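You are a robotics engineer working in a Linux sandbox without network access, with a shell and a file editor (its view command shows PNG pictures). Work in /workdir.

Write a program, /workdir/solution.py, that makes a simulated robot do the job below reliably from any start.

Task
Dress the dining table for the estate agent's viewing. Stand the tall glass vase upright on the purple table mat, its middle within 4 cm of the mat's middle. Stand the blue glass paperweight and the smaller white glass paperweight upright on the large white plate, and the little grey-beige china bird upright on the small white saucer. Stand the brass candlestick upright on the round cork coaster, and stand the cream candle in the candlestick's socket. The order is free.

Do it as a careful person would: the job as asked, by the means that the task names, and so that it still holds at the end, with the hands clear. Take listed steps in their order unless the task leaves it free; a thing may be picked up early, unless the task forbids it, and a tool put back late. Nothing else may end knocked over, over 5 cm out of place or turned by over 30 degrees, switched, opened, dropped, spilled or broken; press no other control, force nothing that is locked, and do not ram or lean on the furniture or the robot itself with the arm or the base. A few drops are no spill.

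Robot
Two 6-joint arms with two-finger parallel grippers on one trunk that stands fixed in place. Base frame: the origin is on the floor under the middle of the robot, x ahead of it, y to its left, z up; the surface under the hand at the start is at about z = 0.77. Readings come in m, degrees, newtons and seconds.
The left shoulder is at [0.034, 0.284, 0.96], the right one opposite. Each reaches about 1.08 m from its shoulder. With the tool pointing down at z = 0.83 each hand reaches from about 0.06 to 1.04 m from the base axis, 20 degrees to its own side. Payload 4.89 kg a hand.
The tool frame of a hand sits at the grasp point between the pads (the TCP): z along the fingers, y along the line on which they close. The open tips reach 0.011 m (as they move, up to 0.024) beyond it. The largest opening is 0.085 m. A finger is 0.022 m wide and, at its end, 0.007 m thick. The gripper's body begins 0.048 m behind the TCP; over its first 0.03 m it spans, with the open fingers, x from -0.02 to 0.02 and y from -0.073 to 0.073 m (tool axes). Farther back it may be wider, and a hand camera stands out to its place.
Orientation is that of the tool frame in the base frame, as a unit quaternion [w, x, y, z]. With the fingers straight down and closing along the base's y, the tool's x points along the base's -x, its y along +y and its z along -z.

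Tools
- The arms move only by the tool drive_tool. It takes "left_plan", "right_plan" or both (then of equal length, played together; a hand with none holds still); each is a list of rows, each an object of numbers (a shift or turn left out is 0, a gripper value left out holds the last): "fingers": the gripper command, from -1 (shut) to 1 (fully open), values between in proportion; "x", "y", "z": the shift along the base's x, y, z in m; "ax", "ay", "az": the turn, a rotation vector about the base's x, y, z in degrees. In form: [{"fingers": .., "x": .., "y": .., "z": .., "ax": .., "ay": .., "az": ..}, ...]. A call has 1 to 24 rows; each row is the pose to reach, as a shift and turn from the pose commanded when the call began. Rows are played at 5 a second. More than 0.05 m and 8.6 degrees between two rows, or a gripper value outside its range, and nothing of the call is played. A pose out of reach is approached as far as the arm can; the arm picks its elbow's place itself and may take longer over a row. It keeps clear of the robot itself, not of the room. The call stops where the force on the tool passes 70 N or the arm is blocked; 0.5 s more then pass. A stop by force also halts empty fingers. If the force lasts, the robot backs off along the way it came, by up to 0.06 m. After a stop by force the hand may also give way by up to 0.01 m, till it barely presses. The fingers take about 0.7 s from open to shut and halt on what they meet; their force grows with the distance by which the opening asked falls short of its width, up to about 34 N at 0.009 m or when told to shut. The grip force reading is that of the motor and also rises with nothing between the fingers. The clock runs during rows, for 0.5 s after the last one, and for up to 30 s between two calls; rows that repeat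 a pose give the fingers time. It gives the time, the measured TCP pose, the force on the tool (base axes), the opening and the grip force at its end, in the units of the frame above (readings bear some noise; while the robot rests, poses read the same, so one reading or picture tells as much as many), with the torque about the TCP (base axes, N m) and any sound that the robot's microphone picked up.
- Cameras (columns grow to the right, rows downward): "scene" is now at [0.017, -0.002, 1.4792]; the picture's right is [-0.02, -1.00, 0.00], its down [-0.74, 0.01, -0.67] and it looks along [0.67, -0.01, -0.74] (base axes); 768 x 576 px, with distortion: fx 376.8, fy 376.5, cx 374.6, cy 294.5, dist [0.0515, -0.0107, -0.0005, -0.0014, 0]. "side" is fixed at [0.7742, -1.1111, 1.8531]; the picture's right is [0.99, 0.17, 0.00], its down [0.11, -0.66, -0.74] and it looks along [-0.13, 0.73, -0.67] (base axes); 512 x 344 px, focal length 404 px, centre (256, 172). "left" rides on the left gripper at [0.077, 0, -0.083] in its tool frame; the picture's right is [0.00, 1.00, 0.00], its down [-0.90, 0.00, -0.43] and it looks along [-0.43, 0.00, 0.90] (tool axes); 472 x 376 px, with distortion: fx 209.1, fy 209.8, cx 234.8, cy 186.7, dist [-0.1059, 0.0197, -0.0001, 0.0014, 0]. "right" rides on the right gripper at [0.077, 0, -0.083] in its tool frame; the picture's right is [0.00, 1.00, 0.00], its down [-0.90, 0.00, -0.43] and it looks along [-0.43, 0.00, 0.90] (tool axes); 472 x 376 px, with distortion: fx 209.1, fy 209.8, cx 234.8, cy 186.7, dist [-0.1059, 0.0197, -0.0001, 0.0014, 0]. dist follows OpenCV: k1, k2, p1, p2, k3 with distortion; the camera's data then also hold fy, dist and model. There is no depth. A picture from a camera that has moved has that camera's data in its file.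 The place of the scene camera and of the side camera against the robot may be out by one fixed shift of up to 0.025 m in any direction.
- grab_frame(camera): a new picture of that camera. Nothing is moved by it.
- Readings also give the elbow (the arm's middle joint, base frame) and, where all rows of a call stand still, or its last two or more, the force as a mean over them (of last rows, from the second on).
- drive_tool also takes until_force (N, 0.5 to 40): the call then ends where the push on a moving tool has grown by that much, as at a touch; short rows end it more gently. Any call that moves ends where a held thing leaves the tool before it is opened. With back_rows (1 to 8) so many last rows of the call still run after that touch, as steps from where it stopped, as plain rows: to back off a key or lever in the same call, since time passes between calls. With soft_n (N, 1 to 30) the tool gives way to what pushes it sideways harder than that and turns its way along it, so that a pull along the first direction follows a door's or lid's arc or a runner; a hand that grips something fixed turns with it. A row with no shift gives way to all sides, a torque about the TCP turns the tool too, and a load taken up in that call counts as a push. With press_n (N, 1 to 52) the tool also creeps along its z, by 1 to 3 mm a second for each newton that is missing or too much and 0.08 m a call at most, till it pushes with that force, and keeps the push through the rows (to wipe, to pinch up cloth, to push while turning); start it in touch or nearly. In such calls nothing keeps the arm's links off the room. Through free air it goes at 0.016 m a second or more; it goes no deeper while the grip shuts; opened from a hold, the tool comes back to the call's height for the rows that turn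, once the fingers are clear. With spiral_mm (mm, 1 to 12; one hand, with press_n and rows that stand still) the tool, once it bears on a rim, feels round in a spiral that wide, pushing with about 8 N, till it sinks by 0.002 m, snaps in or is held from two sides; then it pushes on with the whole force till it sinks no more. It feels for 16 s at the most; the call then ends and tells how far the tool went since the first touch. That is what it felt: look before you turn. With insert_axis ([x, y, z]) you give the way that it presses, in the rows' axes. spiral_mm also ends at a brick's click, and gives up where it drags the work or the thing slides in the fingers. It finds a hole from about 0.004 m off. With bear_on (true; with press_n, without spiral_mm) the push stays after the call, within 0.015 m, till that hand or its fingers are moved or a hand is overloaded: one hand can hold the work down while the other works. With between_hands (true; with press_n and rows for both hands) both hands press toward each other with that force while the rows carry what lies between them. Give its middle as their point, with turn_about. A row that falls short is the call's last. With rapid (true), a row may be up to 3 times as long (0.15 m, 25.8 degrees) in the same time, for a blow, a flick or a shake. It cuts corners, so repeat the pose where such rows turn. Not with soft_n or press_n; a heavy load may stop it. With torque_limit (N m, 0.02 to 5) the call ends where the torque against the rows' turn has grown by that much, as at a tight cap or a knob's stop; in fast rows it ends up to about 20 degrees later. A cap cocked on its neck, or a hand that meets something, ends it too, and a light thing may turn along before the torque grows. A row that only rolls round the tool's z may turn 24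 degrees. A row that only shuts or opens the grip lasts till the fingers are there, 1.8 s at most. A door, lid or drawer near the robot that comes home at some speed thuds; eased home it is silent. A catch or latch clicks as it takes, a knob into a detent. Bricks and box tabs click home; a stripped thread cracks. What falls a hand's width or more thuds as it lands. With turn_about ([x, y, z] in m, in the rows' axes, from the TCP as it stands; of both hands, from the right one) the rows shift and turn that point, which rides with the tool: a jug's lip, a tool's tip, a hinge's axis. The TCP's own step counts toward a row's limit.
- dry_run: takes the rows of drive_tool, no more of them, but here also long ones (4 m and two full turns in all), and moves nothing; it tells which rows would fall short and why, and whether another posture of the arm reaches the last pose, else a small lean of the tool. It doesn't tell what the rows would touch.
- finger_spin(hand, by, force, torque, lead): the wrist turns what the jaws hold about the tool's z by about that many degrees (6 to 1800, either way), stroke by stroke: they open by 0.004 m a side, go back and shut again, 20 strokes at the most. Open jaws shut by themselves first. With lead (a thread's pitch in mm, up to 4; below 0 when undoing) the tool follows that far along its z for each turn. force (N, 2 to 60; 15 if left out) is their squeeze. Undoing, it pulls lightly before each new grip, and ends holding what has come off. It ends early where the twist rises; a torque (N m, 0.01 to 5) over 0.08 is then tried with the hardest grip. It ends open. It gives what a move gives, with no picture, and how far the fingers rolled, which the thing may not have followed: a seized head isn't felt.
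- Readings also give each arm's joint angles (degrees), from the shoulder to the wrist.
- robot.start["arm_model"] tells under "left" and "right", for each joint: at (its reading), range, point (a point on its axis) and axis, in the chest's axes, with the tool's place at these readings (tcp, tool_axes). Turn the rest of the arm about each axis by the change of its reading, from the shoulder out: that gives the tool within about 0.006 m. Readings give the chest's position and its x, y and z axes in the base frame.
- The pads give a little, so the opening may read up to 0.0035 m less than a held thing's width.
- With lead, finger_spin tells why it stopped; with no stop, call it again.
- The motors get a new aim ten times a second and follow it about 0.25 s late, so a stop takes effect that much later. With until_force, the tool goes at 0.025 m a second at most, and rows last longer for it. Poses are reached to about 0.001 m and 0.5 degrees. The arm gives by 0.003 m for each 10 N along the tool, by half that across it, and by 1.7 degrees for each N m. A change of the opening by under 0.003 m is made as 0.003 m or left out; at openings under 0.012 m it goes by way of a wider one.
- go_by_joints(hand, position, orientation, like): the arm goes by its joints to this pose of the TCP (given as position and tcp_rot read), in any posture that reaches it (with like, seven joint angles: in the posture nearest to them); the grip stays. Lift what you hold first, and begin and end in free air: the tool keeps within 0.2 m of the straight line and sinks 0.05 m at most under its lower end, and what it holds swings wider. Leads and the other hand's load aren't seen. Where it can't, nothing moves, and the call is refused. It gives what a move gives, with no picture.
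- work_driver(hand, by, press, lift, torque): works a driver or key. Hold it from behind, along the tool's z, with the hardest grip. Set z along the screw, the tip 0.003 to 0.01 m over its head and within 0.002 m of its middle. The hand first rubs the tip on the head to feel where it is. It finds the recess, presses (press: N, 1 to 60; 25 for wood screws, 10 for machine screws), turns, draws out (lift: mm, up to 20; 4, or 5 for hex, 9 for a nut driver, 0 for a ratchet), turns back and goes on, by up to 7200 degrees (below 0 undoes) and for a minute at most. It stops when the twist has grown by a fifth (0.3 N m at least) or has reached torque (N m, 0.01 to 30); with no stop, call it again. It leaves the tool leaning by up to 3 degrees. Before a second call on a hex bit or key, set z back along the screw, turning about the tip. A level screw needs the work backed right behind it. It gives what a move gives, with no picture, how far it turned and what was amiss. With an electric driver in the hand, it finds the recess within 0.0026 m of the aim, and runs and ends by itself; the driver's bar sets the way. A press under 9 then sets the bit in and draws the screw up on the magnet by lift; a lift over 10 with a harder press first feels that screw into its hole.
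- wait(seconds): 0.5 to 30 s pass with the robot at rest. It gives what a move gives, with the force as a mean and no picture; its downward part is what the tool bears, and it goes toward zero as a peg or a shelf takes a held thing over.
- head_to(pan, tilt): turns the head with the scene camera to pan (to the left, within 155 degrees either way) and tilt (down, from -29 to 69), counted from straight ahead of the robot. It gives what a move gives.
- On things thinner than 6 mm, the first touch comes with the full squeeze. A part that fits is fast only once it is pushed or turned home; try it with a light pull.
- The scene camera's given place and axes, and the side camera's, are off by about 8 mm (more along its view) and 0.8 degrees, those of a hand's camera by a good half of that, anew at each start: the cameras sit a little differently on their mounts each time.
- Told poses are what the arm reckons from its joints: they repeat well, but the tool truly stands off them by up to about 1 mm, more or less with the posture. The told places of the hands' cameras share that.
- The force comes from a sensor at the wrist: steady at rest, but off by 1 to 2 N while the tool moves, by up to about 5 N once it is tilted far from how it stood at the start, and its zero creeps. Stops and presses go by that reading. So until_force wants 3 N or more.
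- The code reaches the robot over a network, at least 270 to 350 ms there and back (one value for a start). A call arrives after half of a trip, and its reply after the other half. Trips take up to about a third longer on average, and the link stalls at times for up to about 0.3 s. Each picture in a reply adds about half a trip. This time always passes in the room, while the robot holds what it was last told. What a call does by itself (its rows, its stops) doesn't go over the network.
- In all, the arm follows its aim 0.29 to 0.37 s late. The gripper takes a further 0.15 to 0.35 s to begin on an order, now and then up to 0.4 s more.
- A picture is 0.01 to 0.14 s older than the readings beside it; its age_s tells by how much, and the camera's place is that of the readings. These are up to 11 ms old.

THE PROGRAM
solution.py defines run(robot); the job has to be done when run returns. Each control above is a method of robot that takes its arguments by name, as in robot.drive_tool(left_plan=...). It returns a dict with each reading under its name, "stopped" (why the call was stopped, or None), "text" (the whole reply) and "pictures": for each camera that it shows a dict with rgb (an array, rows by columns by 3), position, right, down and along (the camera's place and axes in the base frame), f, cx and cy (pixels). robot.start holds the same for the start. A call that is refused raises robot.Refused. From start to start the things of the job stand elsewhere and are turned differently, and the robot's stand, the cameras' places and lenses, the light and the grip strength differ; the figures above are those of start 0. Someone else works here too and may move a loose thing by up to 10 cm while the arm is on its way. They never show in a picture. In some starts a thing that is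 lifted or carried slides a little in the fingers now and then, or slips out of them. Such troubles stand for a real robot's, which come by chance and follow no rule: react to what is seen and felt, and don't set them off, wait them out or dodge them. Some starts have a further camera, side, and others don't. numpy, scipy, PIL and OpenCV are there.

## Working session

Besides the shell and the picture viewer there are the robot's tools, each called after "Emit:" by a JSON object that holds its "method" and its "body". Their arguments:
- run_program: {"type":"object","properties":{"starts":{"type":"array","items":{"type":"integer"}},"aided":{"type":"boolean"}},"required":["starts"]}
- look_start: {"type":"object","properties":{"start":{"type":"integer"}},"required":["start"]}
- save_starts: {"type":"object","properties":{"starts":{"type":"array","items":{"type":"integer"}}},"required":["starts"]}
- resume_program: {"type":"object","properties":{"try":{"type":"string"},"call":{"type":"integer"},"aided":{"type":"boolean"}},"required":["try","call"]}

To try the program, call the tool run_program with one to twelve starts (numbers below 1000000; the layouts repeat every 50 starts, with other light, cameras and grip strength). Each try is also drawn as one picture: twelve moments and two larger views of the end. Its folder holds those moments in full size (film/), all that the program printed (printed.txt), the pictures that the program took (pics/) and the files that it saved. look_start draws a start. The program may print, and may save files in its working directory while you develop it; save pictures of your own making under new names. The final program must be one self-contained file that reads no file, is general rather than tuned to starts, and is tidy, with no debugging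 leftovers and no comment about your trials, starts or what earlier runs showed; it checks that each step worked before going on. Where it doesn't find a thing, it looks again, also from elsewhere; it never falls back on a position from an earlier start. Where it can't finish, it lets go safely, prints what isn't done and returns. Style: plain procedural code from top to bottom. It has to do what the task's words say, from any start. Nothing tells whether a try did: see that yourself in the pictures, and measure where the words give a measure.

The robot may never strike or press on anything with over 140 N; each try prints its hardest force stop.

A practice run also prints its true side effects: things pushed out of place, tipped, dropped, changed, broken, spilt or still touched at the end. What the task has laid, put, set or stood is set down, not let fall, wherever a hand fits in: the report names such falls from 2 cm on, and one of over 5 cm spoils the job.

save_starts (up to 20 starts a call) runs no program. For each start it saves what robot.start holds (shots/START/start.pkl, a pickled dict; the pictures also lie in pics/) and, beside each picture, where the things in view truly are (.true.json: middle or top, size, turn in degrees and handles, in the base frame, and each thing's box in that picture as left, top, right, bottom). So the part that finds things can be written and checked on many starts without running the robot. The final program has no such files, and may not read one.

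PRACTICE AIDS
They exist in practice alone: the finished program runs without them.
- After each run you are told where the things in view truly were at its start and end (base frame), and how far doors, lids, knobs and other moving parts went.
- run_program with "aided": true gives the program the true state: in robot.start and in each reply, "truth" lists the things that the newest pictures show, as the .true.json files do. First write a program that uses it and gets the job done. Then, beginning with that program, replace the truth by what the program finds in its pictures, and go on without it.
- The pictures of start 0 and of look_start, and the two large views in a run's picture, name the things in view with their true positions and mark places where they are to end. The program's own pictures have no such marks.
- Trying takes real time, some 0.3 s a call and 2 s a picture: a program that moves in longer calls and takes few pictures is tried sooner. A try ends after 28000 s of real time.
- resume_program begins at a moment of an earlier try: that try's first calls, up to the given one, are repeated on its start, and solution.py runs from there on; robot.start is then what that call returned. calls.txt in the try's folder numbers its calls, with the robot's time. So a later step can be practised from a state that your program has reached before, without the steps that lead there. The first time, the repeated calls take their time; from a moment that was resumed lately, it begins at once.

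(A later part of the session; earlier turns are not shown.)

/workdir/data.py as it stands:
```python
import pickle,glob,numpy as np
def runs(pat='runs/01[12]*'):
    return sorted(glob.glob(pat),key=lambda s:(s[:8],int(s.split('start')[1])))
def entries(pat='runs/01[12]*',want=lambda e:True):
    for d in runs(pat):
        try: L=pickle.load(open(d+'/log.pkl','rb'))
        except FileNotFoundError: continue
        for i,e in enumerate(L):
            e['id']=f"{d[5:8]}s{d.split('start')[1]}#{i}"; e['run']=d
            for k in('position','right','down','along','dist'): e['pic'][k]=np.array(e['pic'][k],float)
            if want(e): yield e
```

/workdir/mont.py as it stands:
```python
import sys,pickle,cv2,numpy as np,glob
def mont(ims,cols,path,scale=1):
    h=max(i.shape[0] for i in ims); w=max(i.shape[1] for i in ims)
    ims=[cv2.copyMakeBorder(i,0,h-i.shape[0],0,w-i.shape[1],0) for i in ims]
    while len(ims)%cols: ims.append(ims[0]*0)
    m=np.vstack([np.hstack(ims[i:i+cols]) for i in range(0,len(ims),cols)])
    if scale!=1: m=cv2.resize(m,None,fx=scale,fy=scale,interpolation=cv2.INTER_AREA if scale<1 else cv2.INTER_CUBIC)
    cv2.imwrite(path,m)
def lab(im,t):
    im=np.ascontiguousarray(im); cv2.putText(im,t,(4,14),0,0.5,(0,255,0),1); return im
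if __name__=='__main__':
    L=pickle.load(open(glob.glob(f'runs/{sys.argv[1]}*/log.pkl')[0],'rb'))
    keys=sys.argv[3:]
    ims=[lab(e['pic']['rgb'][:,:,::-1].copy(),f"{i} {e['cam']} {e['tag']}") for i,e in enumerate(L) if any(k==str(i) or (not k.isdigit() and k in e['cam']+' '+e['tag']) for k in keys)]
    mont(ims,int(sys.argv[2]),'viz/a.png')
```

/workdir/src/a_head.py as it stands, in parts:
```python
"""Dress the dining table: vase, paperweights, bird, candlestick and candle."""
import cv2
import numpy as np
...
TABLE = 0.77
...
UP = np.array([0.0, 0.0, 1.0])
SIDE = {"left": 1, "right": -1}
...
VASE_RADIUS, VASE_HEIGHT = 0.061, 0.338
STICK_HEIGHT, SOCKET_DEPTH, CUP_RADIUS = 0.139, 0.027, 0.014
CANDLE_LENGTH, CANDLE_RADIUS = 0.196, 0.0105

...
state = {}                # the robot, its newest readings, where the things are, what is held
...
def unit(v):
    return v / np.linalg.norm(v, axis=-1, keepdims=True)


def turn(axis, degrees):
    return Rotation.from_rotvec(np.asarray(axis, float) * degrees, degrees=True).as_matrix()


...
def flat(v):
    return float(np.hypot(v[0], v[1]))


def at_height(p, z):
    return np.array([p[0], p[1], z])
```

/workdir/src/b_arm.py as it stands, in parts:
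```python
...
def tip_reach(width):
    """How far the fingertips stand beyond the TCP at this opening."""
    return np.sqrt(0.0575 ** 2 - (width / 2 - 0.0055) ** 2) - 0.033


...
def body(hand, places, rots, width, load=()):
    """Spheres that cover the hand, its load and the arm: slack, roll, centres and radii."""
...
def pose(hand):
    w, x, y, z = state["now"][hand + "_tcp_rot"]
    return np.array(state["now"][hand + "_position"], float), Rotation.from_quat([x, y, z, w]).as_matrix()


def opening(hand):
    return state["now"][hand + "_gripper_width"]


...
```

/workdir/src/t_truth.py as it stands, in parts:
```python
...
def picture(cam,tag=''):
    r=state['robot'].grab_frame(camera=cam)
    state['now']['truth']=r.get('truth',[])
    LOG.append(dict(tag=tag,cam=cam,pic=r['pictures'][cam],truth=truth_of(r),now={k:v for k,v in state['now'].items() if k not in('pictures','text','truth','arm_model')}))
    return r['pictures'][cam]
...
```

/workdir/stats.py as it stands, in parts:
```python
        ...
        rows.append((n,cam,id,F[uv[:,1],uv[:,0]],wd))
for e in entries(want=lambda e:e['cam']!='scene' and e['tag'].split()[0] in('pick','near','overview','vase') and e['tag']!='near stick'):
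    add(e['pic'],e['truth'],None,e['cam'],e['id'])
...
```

View /workdir/viz/a.png

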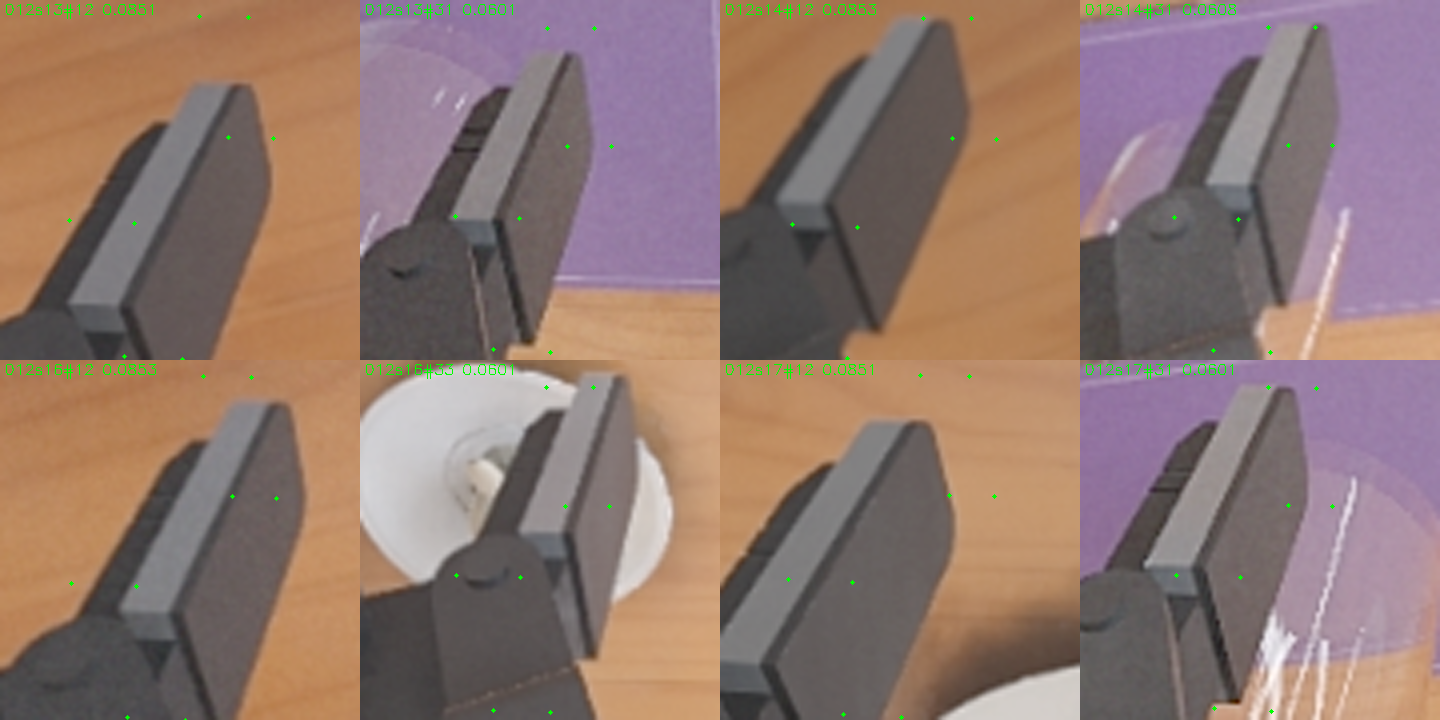

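```bash
cd /workdir; cat > src/c_vision.py <<'E'


# ---------------------------------------------------------------- what the things look like

def ring(radius, z, count=60):
    angles = np.linspace(0, 2 * np.pi, count, endpoint=False)
    return np.stack([radius * np.cos(angles), radius * np.sin(angles), np.full(count, z)], 1)


def turned(*profile, count=60):
    """Points of a convex solid of revolution, from pairs of radius and height."""
    return np.concatenate([ring(radius, z, count) for radius, z in profile])


def oval(centre, radii, pitch=0.0):
    ball = turned(*[(np.sin(a), np.cos(a)) for a in np.linspace(0, np.pi, 17)], count=28)
    points = centre + (ball * radii) @ turn([0, 1, 0], -pitch).T
    return np.maximum(points, [-1, -1, 0])


def box(xs, ys, zs):
    return np.array(list(product(xs, ys, zs)))


# Each shape is a list of convex parts, in axes that have their origin in the middle of its foot.
SHAPES = {
    "vase": [ring(0.0585, VASE_HEIGHT - 0.001)],
    "mat": [box((-0.1075, 0.1075), (-0.145, 0.145), (0.006,))],
    "plate": [ring(0.134, 0.0245, 90)],
    "saucer": [ring(0.0745, 0.0195)],
    "coaster": [ring(0.049, 0.006)],
    "blue": [oval([0, 0, 0.033], [0.038, 0.038, 0.038])],
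    "white": [oval([0, 0, 0.02], [0.03, 0.03, 0.026])],
    "bird": [ring(1, 0.006) * [0.027, 0.021, 1], oval([0.002, 0, 0.025], [0.025, 0.016, 0.015], 15),
             oval([0.021, 0, 0.042], [0.0105, 0.0105, 0.0105]), oval([-0.028, 0, 0.036], [0.016, 0.007, 0.004], -30)],
    "stick": [turned((0.045, 0.001), (0.044, 0.006), (0.014, 0.024)), turned((0.007, 0.045), (0.013, 0.08), count=24),
              turned((0.02, 0.1), (0.008, 0.094), count=36), turned((0.013, 0.105), (CUP_RADIUS, STICK_HEIGHT), count=36)],
    "candle": [turned((CANDLE_RADIUS, 0), (0.0095, 0.18), (0.003, CANDLE_LENGTH), count=36)],
    "salt": [turned((0.021, 0), (0.02, 0.055), (0.017, 0.08), (0.008, 0.088), count=36)],
    "socket": [ring(0.011, 0)],
}

# Colours against the wood of the table, as (pale, green, bright): the middle, and the spread.
COLOURS = {
    "wood": ((0.0, -0.005, -0.05), (0.17, 0.03, 0.35)),
    "pale": ((0.48, 0.075, 0.3), (0.11, 0.045, 0.32)),
    "blue": ((0.80, 0.13, 0.0), (0.09, 0.04, 0.35)),
    "purple": ((0.68, -0.3, -0.25), (0.17, 0.11, 0.3)),
    "brass": ((-0.08, 0.21, 0.05), (0.25, 0.07, 0.5)),
    "cork": ((0.19, 0.09, 0.12), (0.06, 0.025, 0.14)),
    "black": ((0.45, 0.04, -1.1), (0.25, 0.08, 0.33)),
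}
COLOUR_OF = {"vase": "line", "mat": "purple", "plate": "pale", "saucer": "pale", "coaster": "cork", "blue": "blue",
             "white": "pale", "bird": "pale", "stick": "brass", "candle": "pale", "salt": "pale"}


# ---------------------------------------------------------------- pictures

def project(view, points):
    """Pixel positions of points; those behind the camera or far aside land outside the picture."""
    local = (points - view["position"]) @ view["axes"]
    depth = np.maximum(local[..., 2], 1e-3)
    x, y = local[..., 0] / depth, local[..., 1] / depth
    k1, k2, p1, p2, k3 = view["dist"]
    rr = np.minimum(x * x + y * y, 3.0)
    gain = 1 + rr * (k1 + rr * (k2 + rr * k3))
    u = x * gain + 2 * p1 * x * y + p2 * (rr + 2 * x * x)
    v = y * gain + 2 * p2 * x * y + p1 * (rr + 2 * y * y)
    return np.clip(np.stack([u, v], -1) * view["focal"] + view["centre"], -2000, 3000)


def read(image, pixels):
    """The image at a table of pixel positions, zero outside it."""
    return cv2.remap(image, pixels.astype(np.float32), None, cv2.INTER_LINEAR)


def table_grid(xs, ys, step):
    x, y = np.meshgrid(np.arange(*xs, step), np.arange(*ys, step), indexing="ij")
    return np.stack([x, y, np.full(x.shape, TABLE)], -1)


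def develop(camera, picture):
    """Turn a picture into a view: the camera as calibrated, colours against the wood, and what the robot hides."""
    shift_by, turn_by = state["mounts"].get(camera, (np.zeros(3), np.eye(3)))
    axes = np.array([picture["right"], picture["down"], picture["along"]], float).T
    view = {"camera": camera, "position": picture["position"] + axes @ shift_by, "axes": axes @ turn_by,
            "focal": np.array([picture["f"], picture.get("fy", picture["f"])]),
            "centre": np.array([picture["cx"], picture["cy"]]), "dist": picture.get("dist", np.zeros(5))}
    logs = np.log(cv2.GaussianBlur(picture["rgb"].astype(np.float32), (0, 0), 0.6) + 6)
    colour = logs @ np.array([[-0.55, -0.83, 0], [-0.28, 1.38, 1], [0.83, -0.55, 0]], np.float32)
    samples = read(colour, project(view, table_grid((0.45, 1.2), (-0.8, 0.8), 0.008))).reshape(-1, 3)
    wood = samples[(samples[:, 0] < -0.35) & (samples[:, 2] > 3.5)]
    if len(wood) > 300 or camera not in state["wood"]:
        state["wood"][camera] = np.median(wood, 0) if len(wood) else np.array([-0.57, -0.11, 4.7], np.float32)
    view["colour"] = colour - state["wood"][camera]
    smooth = cv2.GaussianBlur(view["colour"], (0, 0), 0.7)
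    odds = {name: np.exp(-0.5 * (((smooth - middle) / spread) ** 2).sum(2)) / np.prod(spread) ** 0.5
            for name, (middle, spread) in COLOURS.items()}
    total = sum(odds.values()) + 1e-5
    view["share"] = {name: (value / total).astype(np.float32) for name, value in odds.items()}
    view["seen"] = 1 - robot_mask(view).astype(np.float32)
    return view


def pad(hand, side):
    """Corners of a finger's pad in the tool's axes."""
    width = opening(hand)
    tip = tip_reach(width)
    return box((-0.011, 0.011), (side * width / 2, side * (width / 2 + 0.0075)), (tip - 0.037, tip))


def paint(mask, view, points):
    hull = cv2.convexHull(project(view, points).round().astype(np.int32))
    cv2.fillConvexPoly(mask, hull, 1)


def robot_mask(view):
    mask = np.zeros(view["colour"].shape[:2], np.uint8)
    ball = turned(*[(np.sin(a), np.cos(a)) for a in np.linspace(0, np.pi, 7)], count=12)
    for hand in SIDE:
        p, rot = pose(hand)
        if hand == view["camera"]:
            dark = cv2.morphologyEx((view["share"]["black"] > 0.5).astype(np.uint8), cv2.MORPH_OPEN, np.ones((7, 7)))
            labels, _ = ndimage.label(dark)
            mask |= np.isin(labels, labels[-1][labels[-1] > 0])
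            for side in (1, -1):
                paint(mask, view, p + pad(hand, side) @ rot.T)
            continue
        _, _, centres, radii, _ = body(hand, p[None], rot[None], opening(hand))
        for centre, radius in zip(centres[0], radii):
            if (centre - view["position"]) @ view["axes"][:, 2] > 1.5 * radius:
                paint(mask, view, centre + (radius + 0.008) * ball)
    return cv2.dilate(mask, np.ones((5, 5)))


# ---------------------------------------------------------------- fitting shapes to a view

def outline(view, parts, count=80):
    """Points along the silhouette of convex parts, and its outward normals in the picture."""
    hulls = []
    for points in parts:
        pixels = project(view, points).astype(np.float32)
        order = cv2.convexHull(pixels, returnPoints=False)[:, 0]
        order = np.r_[order, order[0]]
        along = np.r_[0, np.cumsum(np.linalg.norm(np.diff(pixels[order], axis=0), axis=1))]
        hulls.append((points[order], pixels[order], along))
    spacing = sum(along[-1] for _, _, along in hulls) / count + 1e-6
    found, normals = [], []
    for k, (points, _, along) in enumerate(hulls):
        marks = np.arange(0.5 * spacing, along[-1], spacing)[:, None] + np.array([0, -0.3, 0.3]) * spacing
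        spots = np.stack([np.interp(marks % (along[-1] + 1e-9), along, c) for c in points.T], -1)
        pixels = project(view, spots)
        keep = np.ones(len(spots), bool)
        for _, other, _ in hulls[:k] + hulls[k + 1:]:
            edge, offset = np.diff(other, axis=0), pixels[:, :1] - other[:-1]
            inset = (edge[:, 0] * offset[..., 1] - edge[:, 1] * offset[..., 0]) / (np.linalg.norm(edge, axis=1) + 1e-9)
            keep &= inset.min(1) < -1
        found.append(spots[keep, 0])
        normals.append(unit(pixels[keep, 2] - pixels[keep, 1] + 1e-9)[:, ::-1] * [1, -1])
    return np.concatenate(found), np.concatenate(normals)


def support(view, colour, points, normals, gaps):
    """How well the picture bears out each row of outline points, from 0 to 1; gaps are in pixels."""
    pixels = project(view, points)
    total = 0
    for gap in gaps:
        inner, outer = pixels - gap * normals, pixels + gap * normals
        if colour == "line":
            bright = np.ascontiguousarray(view["colour"][..., 2])
            total += np.clip((np.minimum(read(bright, inner), read(bright, outer)) - read(bright, pixels)) / 0.4, 0, 1)
        elif colour == "any":
            contrast = (read(view["colour"], inner) - read(view["colour"], outer)) * [1.5, 4, 1]
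            total += np.tanh(np.linalg.norm(contrast, axis=-1) / 0.25)
        else:
            total += np.maximum(read(view["share"][colour], inner) - read(view["share"][colour], outer), 0)
    seen = read(view["seen"], inner) * read(view["seen"], outer)
    return (total * seen).sum(1) / len(gaps) / np.maximum(seen.sum(1), 0.5 * len(normals) + 1e-6)


def climb(judge, start, steps, rounds):
    """Pattern search with shrinking steps; judge scores many rows of parameters at once."""
    moves = np.array(list(product(*[(0, -step, step) if step else (0,) for step in steps])))
    best = np.array(start, float)
    for scale in 0.6 ** np.arange(rounds):
        for _ in range(5):
            k = int(np.argmax(judge(best + scale * moves, scale)))
            best = best + scale * moves[k]
            if k == 0:
                break
    return best


def placed(parts, place, yaw):
    return [place + points @ turn(UP, yaw).T for points in parts]


def pixel_size(view, point):
    return np.linalg.norm(point - view["position"]) / view["focal"][0]


def refine(view, parts, colour, place, yaw, step, yaw_step):
    """Settle a shape on the picture's edges: its place, its turn and its score."""
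    size = pixel_size(view, place + parts[0].mean(0))
    finest = max(1.5, 0.002 / size)

    def judge(rows, scale):
        (x, y, heading_now), moved = rows[0], rows - rows[0]
        here = np.array([x, y, place[2]])
        points, normals = outline(view, placed(parts, here, heading_now), 140)
        swing = np.radians(moved[:, 2, None, None]) * np.cross(UP, points - here)
        gap = max(finest, 1.3 * scale * step / size)
        gaps = (0.004 / size + 1.5,) if colour == "line" else (0.4 * gap, gap, 1.6 * gap)
        return support(view, colour, points + swing + (moved * [1, 1, 0])[:, None], normals, gaps)

    x, y, yaw = climb(judge, (*place[:2], yaw), (0.7 * step, 0.7 * step, 0.7 * yaw_step), 7)
    place = np.array([x, y, place[2]])
    points, normals = outline(view, placed(parts, place, yaw), 140)
    gap = 0.004 / size + 1.5 if colour == "line" else 1.4 * finest
    return place, yaw, float(support(view, colour, points[None], normals, (gap,))[0])


def search(view, parts, colour, places, step, yaws=(0,), keep=4):
    """The best fits of a shape over the given places and turns, as (place, yaw, score), the best first."""
    middle = max(parts, key=lambda points: np.ptp(points, axis=0).prod()).mean(0) * [0, 0, 1]
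    pixels = project(view, places + middle)[None]
    if colour in COLOURS:
        places = places[read(cv2.dilate(view["share"][colour], np.ones((7, 7))), pixels)[0] > 0.3]
    cell = 0.25 * np.linalg.norm(places.mean(0) - view["position"]) if len(places) else 1
    cells = np.floor(places[:, :2] / cell) @ [1000, 1]
    fits = []
    for label in np.unique(cells):
        group = places[cells == label]
        anchor = group.mean(0)
        size = pixel_size(view, anchor + middle)
        gap = 0.004 / size + 1.5 if colour == "line" else 0.7 * step / size + 1
        for yaw in yaws:
            points, normals = outline(view, placed(parts, anchor, yaw), 48)
            if len(points):
                scores = support(view, colour, points + (group - anchor)[:, None], normals, (gap,))
                fits += [(scores[k], group[k], yaw) for k in np.argsort(-scores)[:3]]
    peaks = []
    for score, place, yaw in sorted(fits, key=lambda fit: -fit[0]):
        if len(peaks) < keep and all(flat(place - p) > 3 * step or abs((yaw - y + 180) % 360 - 180) > 90
                                     for p, y in peaks):
            peaks.append((place, yaw))
    yaw_step = yaws[1] - yaws[0] if len(yaws) > 1 else 0
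    return sorted((refine(view, parts, colour, *peak, step, yaw_step) for peak in peaks), key=lambda fit: -fit[2])


def calibrate_hand(hand, picture):
    """Find where the hand's camera really sits on its mount, from the fingertips in its picture."""
    state["mounts"].pop(hand, None)
    view = develop(hand, picture)
    view["seen"][:] = 1
    colour = view["colour"]
    view["share"]["finger"] = np.clip((0.1 - colour[..., 2]) / 0.5, 0, 1) * np.clip(colour[..., 0] / 0.45, 0, 1)
    p, rot = pose(hand)
    points, normals = outline(view, [p + pad(hand, side) @ rot.T for side in (1, -1)], 300)
    _, y, z = ((points - p) @ rot).T
    from_tip = tip_reach(opening(hand)) - z
    free = (from_tip < 0.011) | ((np.abs(y) < opening(hand) / 2 + 0.001) & (from_tip < 0.033))
    local, normals = (points[free] - view["position"]) @ view["axes"], normals[free]

    def judge(rows, scale):
        moved = local - rows[:, None, :3]
        moved -= np.radians(rows[:, 3, None, None]) * np.cross(UP, moved)
        gap = max(1.5, 4 * scale)
        return support(view, "finger", view["position"] + moved @ view["axes"].T, normals, (0.4 * gap, gap, 1.6 * gap))

    span = np.arange(-0.018, 0.0181, 0.002)
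    rows = np.array(list(product(span, span, 2 * span[4:-4], (0,))))
    best = climb(judge, rows[np.argmax(judge(rows, 1))], (0.0015, 0.0015, 0.002, 0.5), 7)
    state["mounts"][hand] = best[:3], turn(UP, best[3])
    return float(judge(best[None], 0.6)[0])
E
sed -i 's/^import cv2/from itertools import product\n\nimport cv2/' src/a_head.py
cat > lib.py <<'E'
import numpy as np,cv2,time
exec(''.join(open('/workdir/src/'+f).read() for f in('a_head.py','b_arm.py','c_vision.py')),globals())
from data import *
from mont import mont,lab
def reset(): state.update(things={},load={},mounts={},wood={})
def setup(e): state['now']=e['now']
def logs(pat):
    cur=[]
    for e in entries(pat):
        if cur and cur[0]['run']!=e['run']: yield cur; cur=[]
        cur.append(e)
    if cur: yield cur
def draw(im,view,parts,col=(0,255,0),k=1):
    pts,_=outline(view,parts,200)
    for q in project(view,pts): cv2.circle(im,tuple(((q+.5)*k).astype(int)),0 if k<2 else 1,col,-1)
reset()
E
cat > t1.py <<'E'
from lib import *
for L in logs('runs/012_start1[0-6]'):
    reset()
    for h in SIDE:
        out=[]
        for e in L:
            if e['cam']==h and e['tag'].split()[0] in('park','pick','near') and e['tag'] not in('near stick','near blue','near white'):
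                setup(e); t=time.time(); s=calibrate_hand(h,e['pic']); m=state['mounts'][h]
                out.append(f"{e['tag'][-5:]} {s:.2f} {np.round(m[0]*1000,1)} {np.degrees(np.arcsin(m[1][1,0])):.1f}".replace('  ',' '))
        print(L[0]['id'][3:7],h[0],' | '.join(out))
print(time.time()-t)
E
python3 t1.py
```

```text
s10# l park 0.59 [ 3.8 1.8 -0.3] 0.1 |  bird 0.53 [3. 0.7 0.9] -0.5 |  bird 0.52 [ 3.8 0.9 -2.6] -0.5 | stick 0.53 [ 4.4 1.9 -2.1] 0.8 | andle 0.55 [5. 0.8 0.2] -0.0
s10# r park 0.56 [-2.7 -3.1 9.5] -0.0 |  blue 0.47 [-1.9 -0.6 8.8] 0.6 | white 0.57 [-2.3 -3.6 8.8] -0.1
s11# l park 0.60 [ 2.1 -6.9 1.7] -1.2
s11# r park 0.55 [ 1.5 -2.1 -5.4] 0.0 |  blue 0.60 [ 0.9 -0.8 -2.5] 0.4
s12# l park 0.58 [-2.9 3.2 2.3] -0.7 |  bird 0.45 [-2.  4.3 4.3] -0.1 |  bird 0.46 [-2.  4.3 3.8] 0.0 | stick 0.57 [-2.7 3.1 1.4] -0.7 | stick 0.48 [ -3.9 -2.7 -17.4] 3.5 | andle 0.51 [-1.5 1.7 2.8] -0.2
s12# r park 0.64 [-4.4 -7.6 4. ] -0.2 |  blue 0.51 [-4.8 -6.7 5.2] -0.1 | white 0.57 [-4.9 -6.6 5.3] -0.5
s13# l park 0.56 [ 2.6 -3.5 -3. ] -0.6 |  bird 0.47 [ 2.9 -2.5 -4.5] -0.0 |  bird 0.44 [ 1.1 -5.9 -14.2] 0.4 | stick 0.38 [ 4. -4.1 -3. ] 0.3 | andle 0.51 [ 4.1 -4.4 -4.4] -0.4
s13# r park 0.59 [-1. -7.5 4.7] 0.3 |  blue 0.56 [-2.3 -6.7 9. ] -0.1 | white 0.62 [-1.7 -7.1 6.9] -0.5
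s14# l park 0.56 [ 0.5 -0.3 -5.7] -0.5 |  bird 0.48 [ 1.1 0.1 -2.9] -0.4 |  bird 0.51 [ 0.2 0.3 -3.3] -0.4 | stick 0.45 [-0.  0.5 -7.3] -0.3 | andle 0.55 [ 1. -1.2 -5. ] -0.5
s14# r park 0.54 [ 4.3 -1. -4.3] -0.1 |  blue 0.53 [4.3 1. 0.2] 0.2 | white 0.54 [ 3.1 -0.1 0.3] -0.5
s15# l park 0.53 [-1.9 1.7 1.3] -0.7 |  bird 0.50 [-1.5 3.  2.8] 0.2 |  bird 0.50 [-1.7 2.5 3.3] 0.3 | stick 0.45 [-1.4 0.6 2. ] 0.8 | andle 0.53 [-1.5 1.4 2. ] -0.1
s15# r park 0.59 [-4.4 2.9 7.9] -0.3 |  blue 0.52 [-5.5 4.2 10.3] -1.2 | white 0.58 [-4.6 3.6 11.5] -0.4
s16# l park 0.57 [-2.5 2.9 -7.6] 0.8 |  bird 0.45 [-3.5 1.1 -5.3] 0.5 |  bird 0.46 [-3.8 1.2 -4.2] 0.3 |  bird 0.41 [-3.6 0.9 -6.1] 1.0 |  bird 0.42 [-3.7 0.8 -5.6] 0.3 | stick 0.53 [-3.8 1.9 -4.1] -0.1 | andle 0.52 [-2.2 0.1 -5.4] 0.9
s16# r park 0.60 [-5.9 -3.1 2.8] -0.2 |  blue 0.57 [-6.1 -1.8 5.3] -0.3 | white 0.55 [-7. -2.6 7.6] -0.5
0.12053418159484863
```

```bash
cd /workdir; python3 - <<'E'
s=open('src/c_vision.py').read()
old=s[s.index('    colour = view["colour"]\n    view["share"]["finger"]'):s.index('    p, rot = pose(hand)\n    points, normals = outline(view, [p + pad')]
s=s.replace(old,'''    view["share"]["finger"] = np.clip(1 - picture["rgb"][..., 0].astype(np.float32) / 170, 0, 1)
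''')
s=s.replace("gap = max(1.5, 4 * scale)","gap = max(1.0, 4 * scale)")
open('src/c_vision.py','w').write(s)
E
python3 t1.py | head -9
cat > t2.py <<'E'
from lib import *
import sys
def shape_of(n,t):
    c=np.array(t['centre']); foot=at_height(c,t['foot_top_z'][0])
    if n=='candle':
        parts=[(p-[0,0,.097])@turn([0,1,0],90).T+[0,0,CANDLE_RADIUS] for p in SHAPES[n]]
        return parts,at_height(c,TABLE),t['yaw']-90
    return SHAPES[n],foot,{'bird':t['yaw'],'mat':t['yaw']+90}.get(n,0)
if __name__=='__main__':
  res=[]
  for L in logs('runs/01[12]*'):
    reset()
    for e in L:
        if e['tag']=='park': setup(e); calibrate_hand(e['cam'],e['pic'])
    for e in L:
        w=e['tag'].split()
        if e['cam']=='scene' or w[0] not in('pick','near','at','vase','over'): continue
        n=w[1] if w[0]!='vase' else 'vase'
        if w[0] in('over','near') and e['now']['left_gripper_width']<.024 and n=='stick' : continue
        if w[0]=='over': n={'blue':'plate','white':'plate','bird':'saucer','stick':'coaster'}[n]
        if n not in e['truth'] or e['tag']=='vase placed': continue
        setup(e); v=develop(e['cam'],e['pic']); parts,foot,yaw=shape_of(n,e['truth'][n])
        step=.003 if n=='vase' else .008
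        yaws={'bird':np.arange(0,360,20),'candle':np.arange(0,360,5)}.get(n,(0,))
        G=(table_grid((-.12,.12),(-.12,.12),step).reshape(-1,3)+foot-[0,0,TABLE])+[.0013,.0021,0]
        t=time.time(); f=search(v,parts,COLOUR_OF[n],G,step,yaws); t=time.time()-t
        if not f: print('none',e['id'],e['tag']); continue
        d=f[0][0]-foot; fw=unit(at_height(np.cross(UP,pose(e['cam'])[1][:,1]),0))*-1; lat=np.cross(UP,fw)
        res.append((e['tag'],e['cam'],e['id'],d@fw*1000,d@lat*1000,(f[0][1]-yaw+180)%360-180 if len(yaws)>1 else 0,f[0][2],max([g[2] for g in f if flat(g[0]-f[0][0])>.02]+[0]),t))
  pickle.dump(res,open('res.pkl','wb'))
  for tag in dict.fromkeys(r[0] for r in res):
    A=np.array([r[3:] for r in res if r[0]==tag]); ids=[r[2] for r in res if r[0]==tag]; ok=(np.hypot(A[:,0],A[:,1])<10)&(abs(A[:,2])<30)
    print(f"{tag:12s} n{len(A)} mean {A[ok,:3].mean(0).round(1)} sd {A[ok,:3].std(0).round(1)} score {A[ok,3].min():.2f}-{np.median(A[ok,3]):.2f} second<={A[:,4].max():.2f} t{A[:,5].mean():.2f}",[(i,a[:4].round(1).tolist()) for i,a,o in zip(ids,A,ok) if not o][:3])
E
time python3 t2.py
```

```text
s10# l park 0.41 [ 4.1 2.8 -2.4] 0.5 |  bird 0.43 [ 4.1 1. -2.7] 0.4 |  bird 0.42 [ 4.  1.6 -2.8] 0.3 | stick 0.37 [ 4.2 1.9 -2.9] 0.4 | andle 0.29 [ 4.6 0.5 -1.5] -0.5
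s10# r park 0.45 [-2.4 -3.  7. ] -0.2 |  blue 0.45 [-1.3 -1.3 5.9] 0.8 | white 0.43 [-1.6 -2.4 5.6] 0.6
s11# l park 0.42 [ 2.8 -6.1 -0.1] -0.6
s11# r park 0.50 [ 1.2 -0.8 -5.2] 0.5 |  blue 0.42 [ 1.4 -0.4 -5.2] 0.7
s12# l park 0.40 [-2.3 4.3 0. ] -0.0 |  bird 0.36 [-2.  3.6 -0. ] -0.3 |  bird 0.37 [-2.  3.3 0.2] -0.2 | stick 0.35 [-2.1 4.2 -1. ] -0.2 | stick 0.29 [-0.4 2.4 1.7] 1.5 | andle 0.34 [-1.9 1.5 -0.1] -0.5
s12# r park 0.48 [-4.1 -6.1 1.9] 0.2 |  blue 0.38 [-4.2 -5.7 2.1] 0.3 | white 0.41 [-4.2 -6.  2.5] 0.2
s13# l park 0.40 [ 3.7 -2.3 -5.3] 0.3 |  bird 0.29 [ 3.8 -2. -5.6] 0.2 |  bird 0.32 [ 2.  -6.6 -15.7] 0.8 | stick 0.39 [ 4.7 -4.2 -4. ] 0.5 | andle 0.32 [ 4. -5. -8.1] -0.7
s13# r park 0.47 [-1.4 -5.8 4.5] 0.3 |  blue 0.46 [-1.7 -6.1 4.8] 0.1 | white 0.44 [-0.5 -6.6 4.9] 0.5
s14# l park 0.36 [ 2.2 0.3 -6.2] 0.9 |  bird 0.40 [ 1.8 0.5 -7.8] 0.3 |  bird 0.43 [ 0.9 -0.3 -7.3] 0.1 | stick 0.35 [ 0.6 0.2 -7.9] 0.0 | andle 0.26 [ 1.5 -3.7 18.7] 1.0
vase far     n32 mean [ 0.2 -1.1  0. ] sd [1.7 1.3 0. ] score 0.57-0.67 second<=0.30 t0.04 []
vase near    n32 mean [0.9 0.  0. ] sd [1.2 1.  0. ] score 0.43-0.66 second<=0.32 t0.04 []
pick blue    n16 mean [ 2.3 -3.8  0. ] sd [2.1 1.4 0. ] score 0.30-0.37 second<=0.20 t0.02 [('011s3#10', [7.8, 7.0, 0.0, 0.3]), ('012s12#12', [3.2, 10.0, 0.0, 0.3]), ('012s15#12', [11.0, 6.7, 0.0, 0.3])]
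at blue      n16 mean [6.1 1.7 0. ] sd [2.4 3.1 0. ] score 0.38-0.46 second<=0.21 t0.03 [('011s3#11', [9.6, 3.4, 0.0, 0.3]), ('011s6#11', [15.3, 5.4, 0.0, 0.4]), ('012s12#14', [8.6, 6.7, 0.0, 0.4])]
over blue    n14 mean [-2. -0.  0.] sd [1.7 1.1 0. ] score 0.57-0.73 second<=0.11 t0.03 []
pick white   n14 mean [-0.5  0.2  0. ] sd [0.9 0.6 0. ] score 0.57-0.74 second<=0.44 t0.03 []
at white     n14 mean [-0.7 -0.3  0. ] sd [1.1 1.  0. ] score 0.52-0.70 second<=0.35 t0.03 []
over white   n14 mean [-1.9 -0.4  0. ] sd [0.8 0.8 0. ] score 0.64-0.85 second<=0.17 t0.03 []
pick bird    n16 mean [ 4.1 -0.3 -0.2] sd [5.7 0.6 1.1] score 0.53-0.61 second<=0.42 t0.29 [('011s5#21', [-13.8, -0.6, 1.2, 0.8]), ('012s9#25', [-11.2, 0.4, 1.4, 0.7]), ('012s13#25', [-10.3, 0.4, -1.0, 0.9])]
at bird      n14 mean [ 4.9  0.7 -5.2] sd [1.6 1.5 9.8] score 0.59-0.70 second<=0.39 t0.43 [('011s4#22', [-10.6, -0.9, -0.6, 0.5]), ('011s5#22', [-14.9, 0.2, -0.6, 0.7]), ('011s6#22', [5.8, 0.1, -177.4, 0.6])]
over bird    n14 mean [-0.1  0.   0. ] sd [0.6 0.7 0. ] score 0.91-0.95 second<=0.19 t0.03 []
pick stick   n15 mean [-0.4  0.3  0. ] sd [1.3 1.  0. ] score 0.71-0.77 second<=0.19 t0.07 []
at stick     n14 mean [-0.8  0.3  0. ] sd [1.1 0.6 0. ] score 0.71-0.81 second<=0.31 t0.07 []
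over stick   n14 mean [-0.8  0.8  0. ] sd [1.4 1.  0. ] score 0.31-0.33 second<=0.09 t0.03 [('012s14#35', [-1.8, 44.8, 0.0, 0.1])]
pick candle  n14 mean [ 0.5 -1.2 -0.3] sd [1.3 0.7 0.2] score 0.93-0.96 second<=0.89 t0.21 []
at candle    n14 mean [ 0.4  0.  -0.2] sd [0.2 0.6 0.1] score 0.92-0.93 second<=0.00 t0.22 [('011s3#32', [-6.1, -0.0, -179.8, 0.9]), ('011s5#32', [-7.4, -2.2, -179.6, 0.9]), ('012s7#38', [-3.7, -0.9, -179.7, 0.9])]
near blue    n12 mean [ 3.1 -1.7  0. ] sd [1.9 4.2 0. ] score 0.32-0.37 second<=0.10 t0.03 [('012s10#13', [8.5, 5.4, 0.0, 0.3]), ('012s12#13', [5.3, 9.5, 0.0, 0.3])]
near white   n10 mean [-0.6  0.1  0. ] sd [0.9 0.5 0. ] score 0.55-0.72 second<=0.33 t0.03 []
near bird    n10 mean [6.2 0.  0.1] sd [0.4 0.3 0.9] score 0.58-0.91 second<=0.48 t0.35 [('012s9#26', [-11.8, 0.3, 0.0, 0.6]), ('012s13#26', [-11.3, 0.3, -0.8, 0.9]), ('012s14#26', [-13.6, 1.6, -0.3, 0.8])]
near stick   n10 mean [-0.7  0.4  0. ] sd [1.3 0.8 0. ] score 0.75-0.78 second<=0.20 t0.07 []
real	0m44.518s
user	0m44.219s
sys	0m0.780s
```

```bash
cd /workdir; python3 - <<'E'
s=open('src/c_vision.py').read()
s=s.replace('''def calibrate_hand(hand, picture):
    """Find where the hand's camera really sits on its mount, from the fingertips in its picture."""
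    state["mounts"].pop(hand, None)
    view = develop(hand, picture)
''','''def calibrate_hand(hand, pictures):
    """Find where the hand's camera really sits, from the open fingertips in its pictures, the newest last."""
    state["mounts"].pop(hand, None)
    view = develop(hand, pictures[-1])
''').replace('''np.clip(1 - picture["rgb"][..., 0].astype(np.float32) / 170, 0, 1)''','''np.clip(1 - red.astype(np.float32) / 170, 0, 1)''').replace('''    view["seen"][:] = 1
''','''    view["seen"][:] = 1
    red = np.max([picture["rgb"][..., 0] for picture in pictures], 0)
''')
s=s.replace('''    view["seen"] = 1 - robot''','''    view["share"]["glass"] = view["share"]["blue"] + view["share"]["pale"] + view["share"]["black"] + view["share"]["purple"]
    view["seen"] = 1 - robot''')
s=s.replace('"blue": "blue",','"blue": "glass",').replace("if colour in COLOURS:",'if colour in view["share"]:')
open('src/c_vision.py','w').write(s)
s=open('lib.py').read()
s+='''
def calib(L):
    reset()
    for h in SIDE:
        es=[e for e in L if e['cam']==h and e['tag'] in('park','overview','lookout')][:2]
        setup(es[-1]); calibrate_hand(h,[e['pic'] for e in es])
def shape_of(n,t):
    c=np.array(t['centre']); foot=at_height(c,t['foot_top_z'][0])
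    if n=='candle':
        parts=[(p-[0,0,.097])@turn([0,1,0],90).T+[0,0,CANDLE_RADIUS] for p in SHAPES[n]]
        return parts,at_height(c,TABLE),t['yaw']-90
    return SHAPES[n],foot,{'bird':t['yaw'],'mat':t['yaw']+90}.get(n,0)
'''
open('lib.py','w').write(s)
s=open('t2.py').read()
s=s[:s.index('def shape_of')]+s[s.index("if __name__"):]
s=s.replace("""    reset()
    for e in L:
        if e['tag']=='park': setup(e); calibrate_hand(e['cam'],e['pic'])
""","    calib(L)\n")
open('t2.py','w').write(s)
E
cat > fit.py <<'E'
from lib import *
import sys
from scipy.optimize import minimize
n=sys.argv[1]
V=[]
for L in logs('runs/01[12]*'):
    calib(L)
    for e in L:
        if e['cam']=='scene' or n not in e['truth'] or e['tag'].split()[0] in('lifted','placed') or e['tag']=='over '+n: continue
        t=e['truth'][n]; 
        if t['foot_top_z'][0]>(0.7705 if n!='candle' else 0.775): continue
        c=np.array(t['centre']); d=np.linalg.norm(c-e['pic']['position'])
        if d>float(sys.argv[2]): continue
        setup(e); v=develop(e['cam'],e['pic']); uv=project(v,c)
        if not(25<uv[0]<445 and 25<uv[1]<290) or read(v['seen'],uv[None,None])[0,0]<1: continue
        col=COLOUR_OF[n]
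        v={k:v[k] for k in('position','axes','focal','centre','dist','seen')}|{'share':{col:v['share'][col]},'rgb':e['pic']['rgb']}
        V.append((v,at_height(c,TABLE),t['yaw']+{'mat':90,'candle':-90}.get(n,0) if n in('bird','mat','candle') else 0))
np.random.seed(0); V=[V[i] for i in np.random.permutation(len(V))[:60]]
print(len(V))
lay=lambda ps:[(p-[0,0,.097])@turn([0,1,0],90).T+[0,0,CANDLE_RADIUS] for p in ps]
M={'bird':(lambda p:[ring(1,0.005)*[p[1],p[2],1]+[p[0],0,0],oval([p[3],0,p[4]],p[5:8],p[8]*3000),oval([p[9],0,p[10]],[p[11]]*3),oval([p[12],0,p[13]],p[14:17],p[17]*3000)],[8,25,19,8,24,25,16,15,5,27,41,10.5,-22,34,16,7,4,-10]),
 'white':(lambda p:[oval([0,0,p[0]],[p[1],p[1],p[2]])],[20,30,26]),
 'blue':(lambda p:[oval([0,0,p[0]],[p[1],p[1],p[2]])],[33,38,38]),
 'plate':(lambda p:[ring(p[0],p[1],90)],[134,24.5]),'saucer':(lambda p:[ring(p[0],p[1])],[74.5,19.5]),'coaster':(lambda p:[ring(p[0],p[1])],[49,6]),
 'mat':(lambda p:[box((-p[0],p[0]),(-p[1],p[1]),(p[2],))],[107,145,6]),
 'salt':(lambda p:[turned((p[0],0),(p[1],.055),(p[2],.08),(.008,p[3]),count=36)],[21,20,17,88]),
 'candle':(lambda p:lay([turned((p[0],p[1]),(p[2],p[3]),(p[4],p[5]),count=36)]),[10.5,0,9.5,180,3,194]),
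 'stick':(lambda p:[turned((p[0],p[1]),(p[2],p[3])),turned((p[4],.045),(p[5],.08),count=24),turned((p[6],p[7]),(.008,.094),count=36),turned((p[8],.105),(p[9],p[10]),count=36)],[45,3,14,24,7,13,20,100,13,14,139])}[n]
def f(p):
    parts=M[0](np.array(p)/1000); s=0
    for v,foot,yaw in V:
        pts,nr=outline(v,placed(parts,foot,yaw),80); g=max(1.2,0.0015/pixel_size(v,foot))
        s+=support(v,COLOUR_OF[n],pts[None],nr,(.5*g,g,1.5*g))[0]
    return s/len(V)
p=np.array(M[1],float); best=f(p); print(best)
for st in(2,2,1,1,1,.5,.5,.25):
    for i in range(len(p)):
        for sg in(1,-1):
            while True:
                q=p.copy(); q[i]+=sg*st; s=f(q)
                if s>best+1e-4: p,best=q,s
                else: break
print(n,round(best,3),p.tolist())
ims=[]
for v,foot,yaw in V[:16]:
    k=3; uv=project(v,foot+[0,0,.025]); r=int(0.06/pixel_size(v,foot)); im=cv2.resize(v['rgb'][:,:,::-1],None,fx=k,fy=k,interpolation=cv2.INTER_CUBIC)
    draw(im,v,placed(M[0](p/1000),foot,yaw),k=k); ims.append(cv2.resize(cv2.getRectSubPix(im,(2*r*k,2*r*k),tuple(map(float,uv*k))),(200,200),interpolation=cv2.INTER_AREA))
mont(ims,8,f'viz/{n}.png')
E
(python3 fit.py bird 0.5 &  (for n in white blue saucer coaster; do python3 fit.py $n 0.45; done) ; wait) 2>&1 | grep -v "^[0-9]"; (for n in plate mat salt; do python3 fit.py $n 0.6; done & for n in stick candle; do python3 fit.py $n 0.5; done; wait) 2>&1 | grep -v "^[0-9]"; python3 -c "
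import cv2,numpy as np
cv2.imwrite('viz/a.png',np.vstack([cv2.imread('viz/bird.png'),cv2.imread('viz/white.png')[:200],cv2.imread('viz/blue.png')[:200]]))"
```

```text
white 0.5 [19.0, 29.25, 26.5]
blue 0.586 [31.5, 37.5, 38.0]
saucer 0.507 [75.25, 19.5]
bird 0.457 [7.0, 26.0, 20.5, 12.0, 19.5, 25.0, 16.0, 17.0, 0.0, 27.5, 42.0, 10.5, -20.5, 28.75, 19.5, 6.5, 4.5, -6.0]
coaster 0.306 [49.75, 4.0]
plate 0.548 [135.5, 24.25]
stick 0.536 [46.0, 0.25, 14.0, 24.0, 6.75, 13.25, 21.0, 106.0, 10.0, 14.0, 139.0]
mat 0.396 [110.75, 146.5, 4.25]
candle 0.535 [10.5, 1.25, 10.5, 179.0, 1.0, 194.0]
salt 0.314 [14.5, 16.0, 15.0, 88.25]
```

View /workdir/viz/a.png

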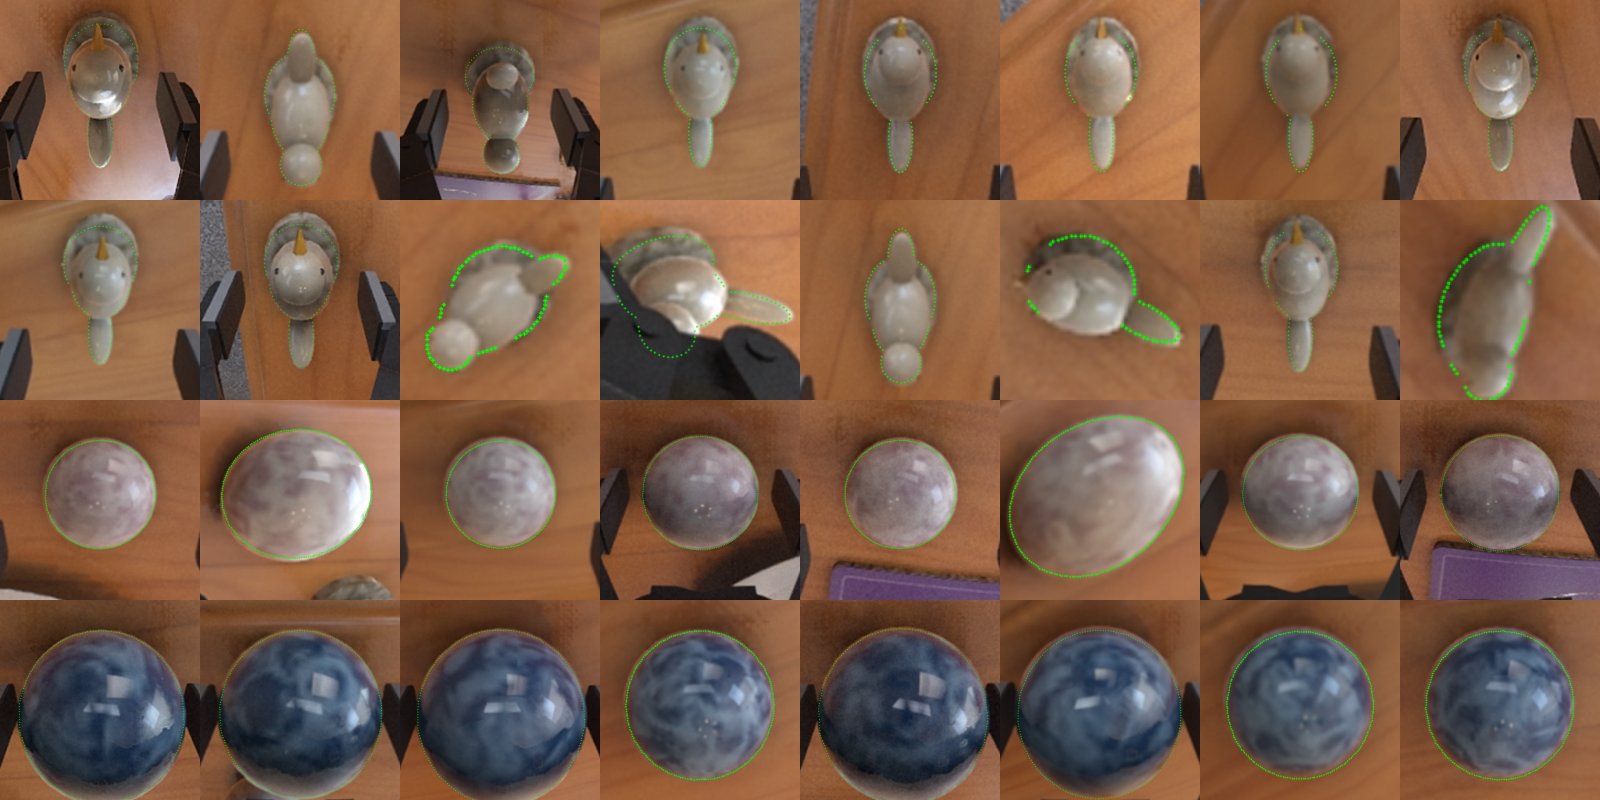

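```bash
cd /workdir; python3 - <<'E'
s=open('src/c_vision.py').read()
s=s.replace('''view["share"]["glass"] = view["share"]["blue"] + view["share"]["pale"] + view["share"]["black"] + view["share"]["purple"]''','''view["share"]["glossy"] = sum(view["share"][name] for name in ("blue", "pale", "black", "cork"))''')
s=s.replace('"blue": "glass",','"blue": "glossy",').replace('"white": "pale", "bird": "pale"','"white": "glossy", "bird": "glossy"').replace('"salt": "pale"','"salt": "glossy"')
s=s.replace('oval([0, 0, 0.02], [0.03, 0.03, 0.026])','oval([0, 0, 0.0195], [0.0297, 0.0297, 0.0265])').replace("ring(0.134, 0.0245, 90)","ring(0.135, 0.0245, 90)").replace("ring(0.0745, 0.0195)","ring(0.075, 0.0195)").replace("ring(0.049, 0.006)","ring(0.0497, 0.005)")
s=s.replace("box((-0.1075, 0.1075), (-0.145, 0.145), (0.006,))","box((-0.109, 0.109), (-0.146, 0.146), (0.005,))")
s=s.replace("turned((CANDLE_RADIUS, 0), (0.0095, 0.18), (0.003, CANDLE_LENGTH), count=36)","turned((CANDLE_RADIUS, 0), (CANDLE_RADIUS, 0.179), (0.002, CANDLE_LENGTH), count=36)")
s=s.replace("turned((0.02, 0.1), (0.008, 0.094), count=36), turned((0.013, 0.105), (CUP_RADIUS, STICK_HEIGHT), count=36)","turned((0.021, 0.106), (0.008, 0.097), count=36), turned((0.012, 0.107), (CUP_RADIUS, STICK_HEIGHT), count=36)").replace("turned((0.045, 0.001), (0.044, 0.006), (0.014, 0.024))","turned((0.0455, 0.001), (0.014, 0.024))")
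open('src/c_vision.py','w').write(s)
E
sed -i 's/CANDLE_LENGTH, CANDLE_RADIUS = 0.196/CANDLE_LENGTH, CANDLE_RADIUS = 0.194/' src/a_head.py
cat > t3.py <<'E'
from lib import *
from scipy.optimize import least_squares
rows=[]
for L in logs('runs/01[12]*'):
    if len(L)<30: continue
    calib(L)
    for h in SIDE:
        obs=[]
        for e in L:
            if e['cam']!=h or e['tag'].split()[0] in('lifted','touch','spiral','loose'): continue
            setup(e); v=develop(h,e['pic'])
            for n in('blue','white','saucer','plate','stick','candle','vase','coaster'):
                t=e['truth'].get(n)
                if not t or t['foot_top_z'][0]>0.7705 or t['tilt'] not in(0,90): continue
                parts,foot,yaw=shape_of(n,t); c=np.array(t['centre'])+(.168*UP if n=='vase' else 0); uv=project(v,c); d=np.linalg.norm(c-v['position'])
                if d>0.65 or not(30<uv[0]<440 and 30<uv[1]<270): continue
                p,y,s=refine(v,parts,COLOUR_OF[n],foot,yaw,.003,0)
                if s<{'coaster':.45,'vase':.5}.get(n,.62) or flat(p-foot)>.008: continue
                loc=lambda X:(X-v['position'])@v['axes']
                obs.append((loc(c),loc(c+p-foot)))
        A=np.array([o[0] for o in obs]);B=np.array([o[1] for o in obs])
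        def r(p):
            a=(A-p[:3]/1000)@Rotation.from_rotvec(p[3:],degrees=True).as_matrix()
            return np.r_[((a[:,:2]/a[:,2:]-B[:,:2]/B[:,2:])*209).ravel(),p[:3]/5,p[3:]/1]
        s=least_squares(r,np.zeros(6),loss='soft_l1',f_scale=.5)
        rows.append(s.x); print(L[0]['id'][3:7],h[0],len(obs),s.x.round(1),'rms',np.sqrt(np.mean(r(np.zeros(6))[:-6]**2)).round(2),np.sqrt(np.mean(s.fun[:-6]**2)).round(2),'mount',(state['mounts'][h][0]*1000).round(1)) if len(rows)<9 else 0
print(np.mean(rows,0).round(2),np.std(rows,0).round(2))
E
time python3 t3.py
```

```text
s3#0 l 20 [-2.1 -1.4  0.3 -0.2  0.8 -0.4] rms 1.59 0.66 mount [3.8 3.1 1.7]
s3#0 r 13 [ 0.3 -0.2 -1.9 -0.  -0.2 -0.2] rms 0.88 0.59 mount [-1.8 -1.3 12.1]
s4#0 l 23 [-1.1 -0.8 -1.5 -0.   0.5 -0.4] rms 1.4 0.51 mount [-3.9  4.5 -2.4]
s4#0 r 12 [ 0.4 -0.3 -0.6 -0.1 -0.2 -0.1] rms 0.86 0.72 mount [-2.5 -2.3 -1.8]
s5#0 l 25 [-0.6 -0.1 -0.6 -0.3  0.4 -0.1] rms 1.34 0.74 mount [5.  1.3 1.1]
s5#0 r 13 [-0.  -0.6 -0.9 -0.3  0.4 -0.4] rms 1.38 0.5 mount [ 6.5 -2.  -2.4]
s6#0 l 25 [-0.2 -0.7 -1.1 -0.2  0.  -0.3] rms 0.77 0.38 mount [ 5.1 -2.9 -5.7]
s6#0 r 12 [-0.6  0.4 -2.9  0.2 -0.2 -0.4] rms 1.32 0.46 mount [-6.  -2.   3.9]
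[-0.35 -0.53 -0.72 -0.11  0.14 -0.23] [1.02 0.72 0.8  0.29 0.32 0.23]
real	0m33.141s
user	0m32.057s
sys	0m1.029s
```

```bash
cd /workdir; sed -i 's/\[8,25,19,8,24,25,16,15,5,27,41,10.5,-22,34,16,7,4,-10\]/[8,26,21,9,23,25,16,16,5,27,42,10.5,-21,31,19,6.5,4,-7]/; s/V=\[V\[i\] for i in np.random.permutation(len(V))\[:60\]\]/V=[V[i] for i in np.random.permutation(len(V))[:110]]/; s/(n!="x")//' fit.py; sed -i 's/ring(1,0.005)\*\[p\[1\],p\[2\],1\]/turned((1,0),(1,0.006))*[p[1],p[2],1]/' fit.py; (python3 fit.py bird 0.7 & python3 fit.py salt 0.7; wait); python3 -c "
import cv2,numpy as np
cv2.imwrite('viz/a.png',np.vstack([cv2.imread('viz/bird.png'),cv2.imread('viz/salt.png')[:200]]))"
```

```text
40
0.14977002
salt 0.316 [14.75, 16.0, 15.0, 88.0]
105
0.46531928
bird 0.532 [9.0, 28.5, 21.0, 10.5, 20.0, 23.5, 15.0, 19.0, 5.5, 27.5, 42.5, 10.5, -21.5, 27.5, 19.5, 7.0, 2.5, -8.0]
```

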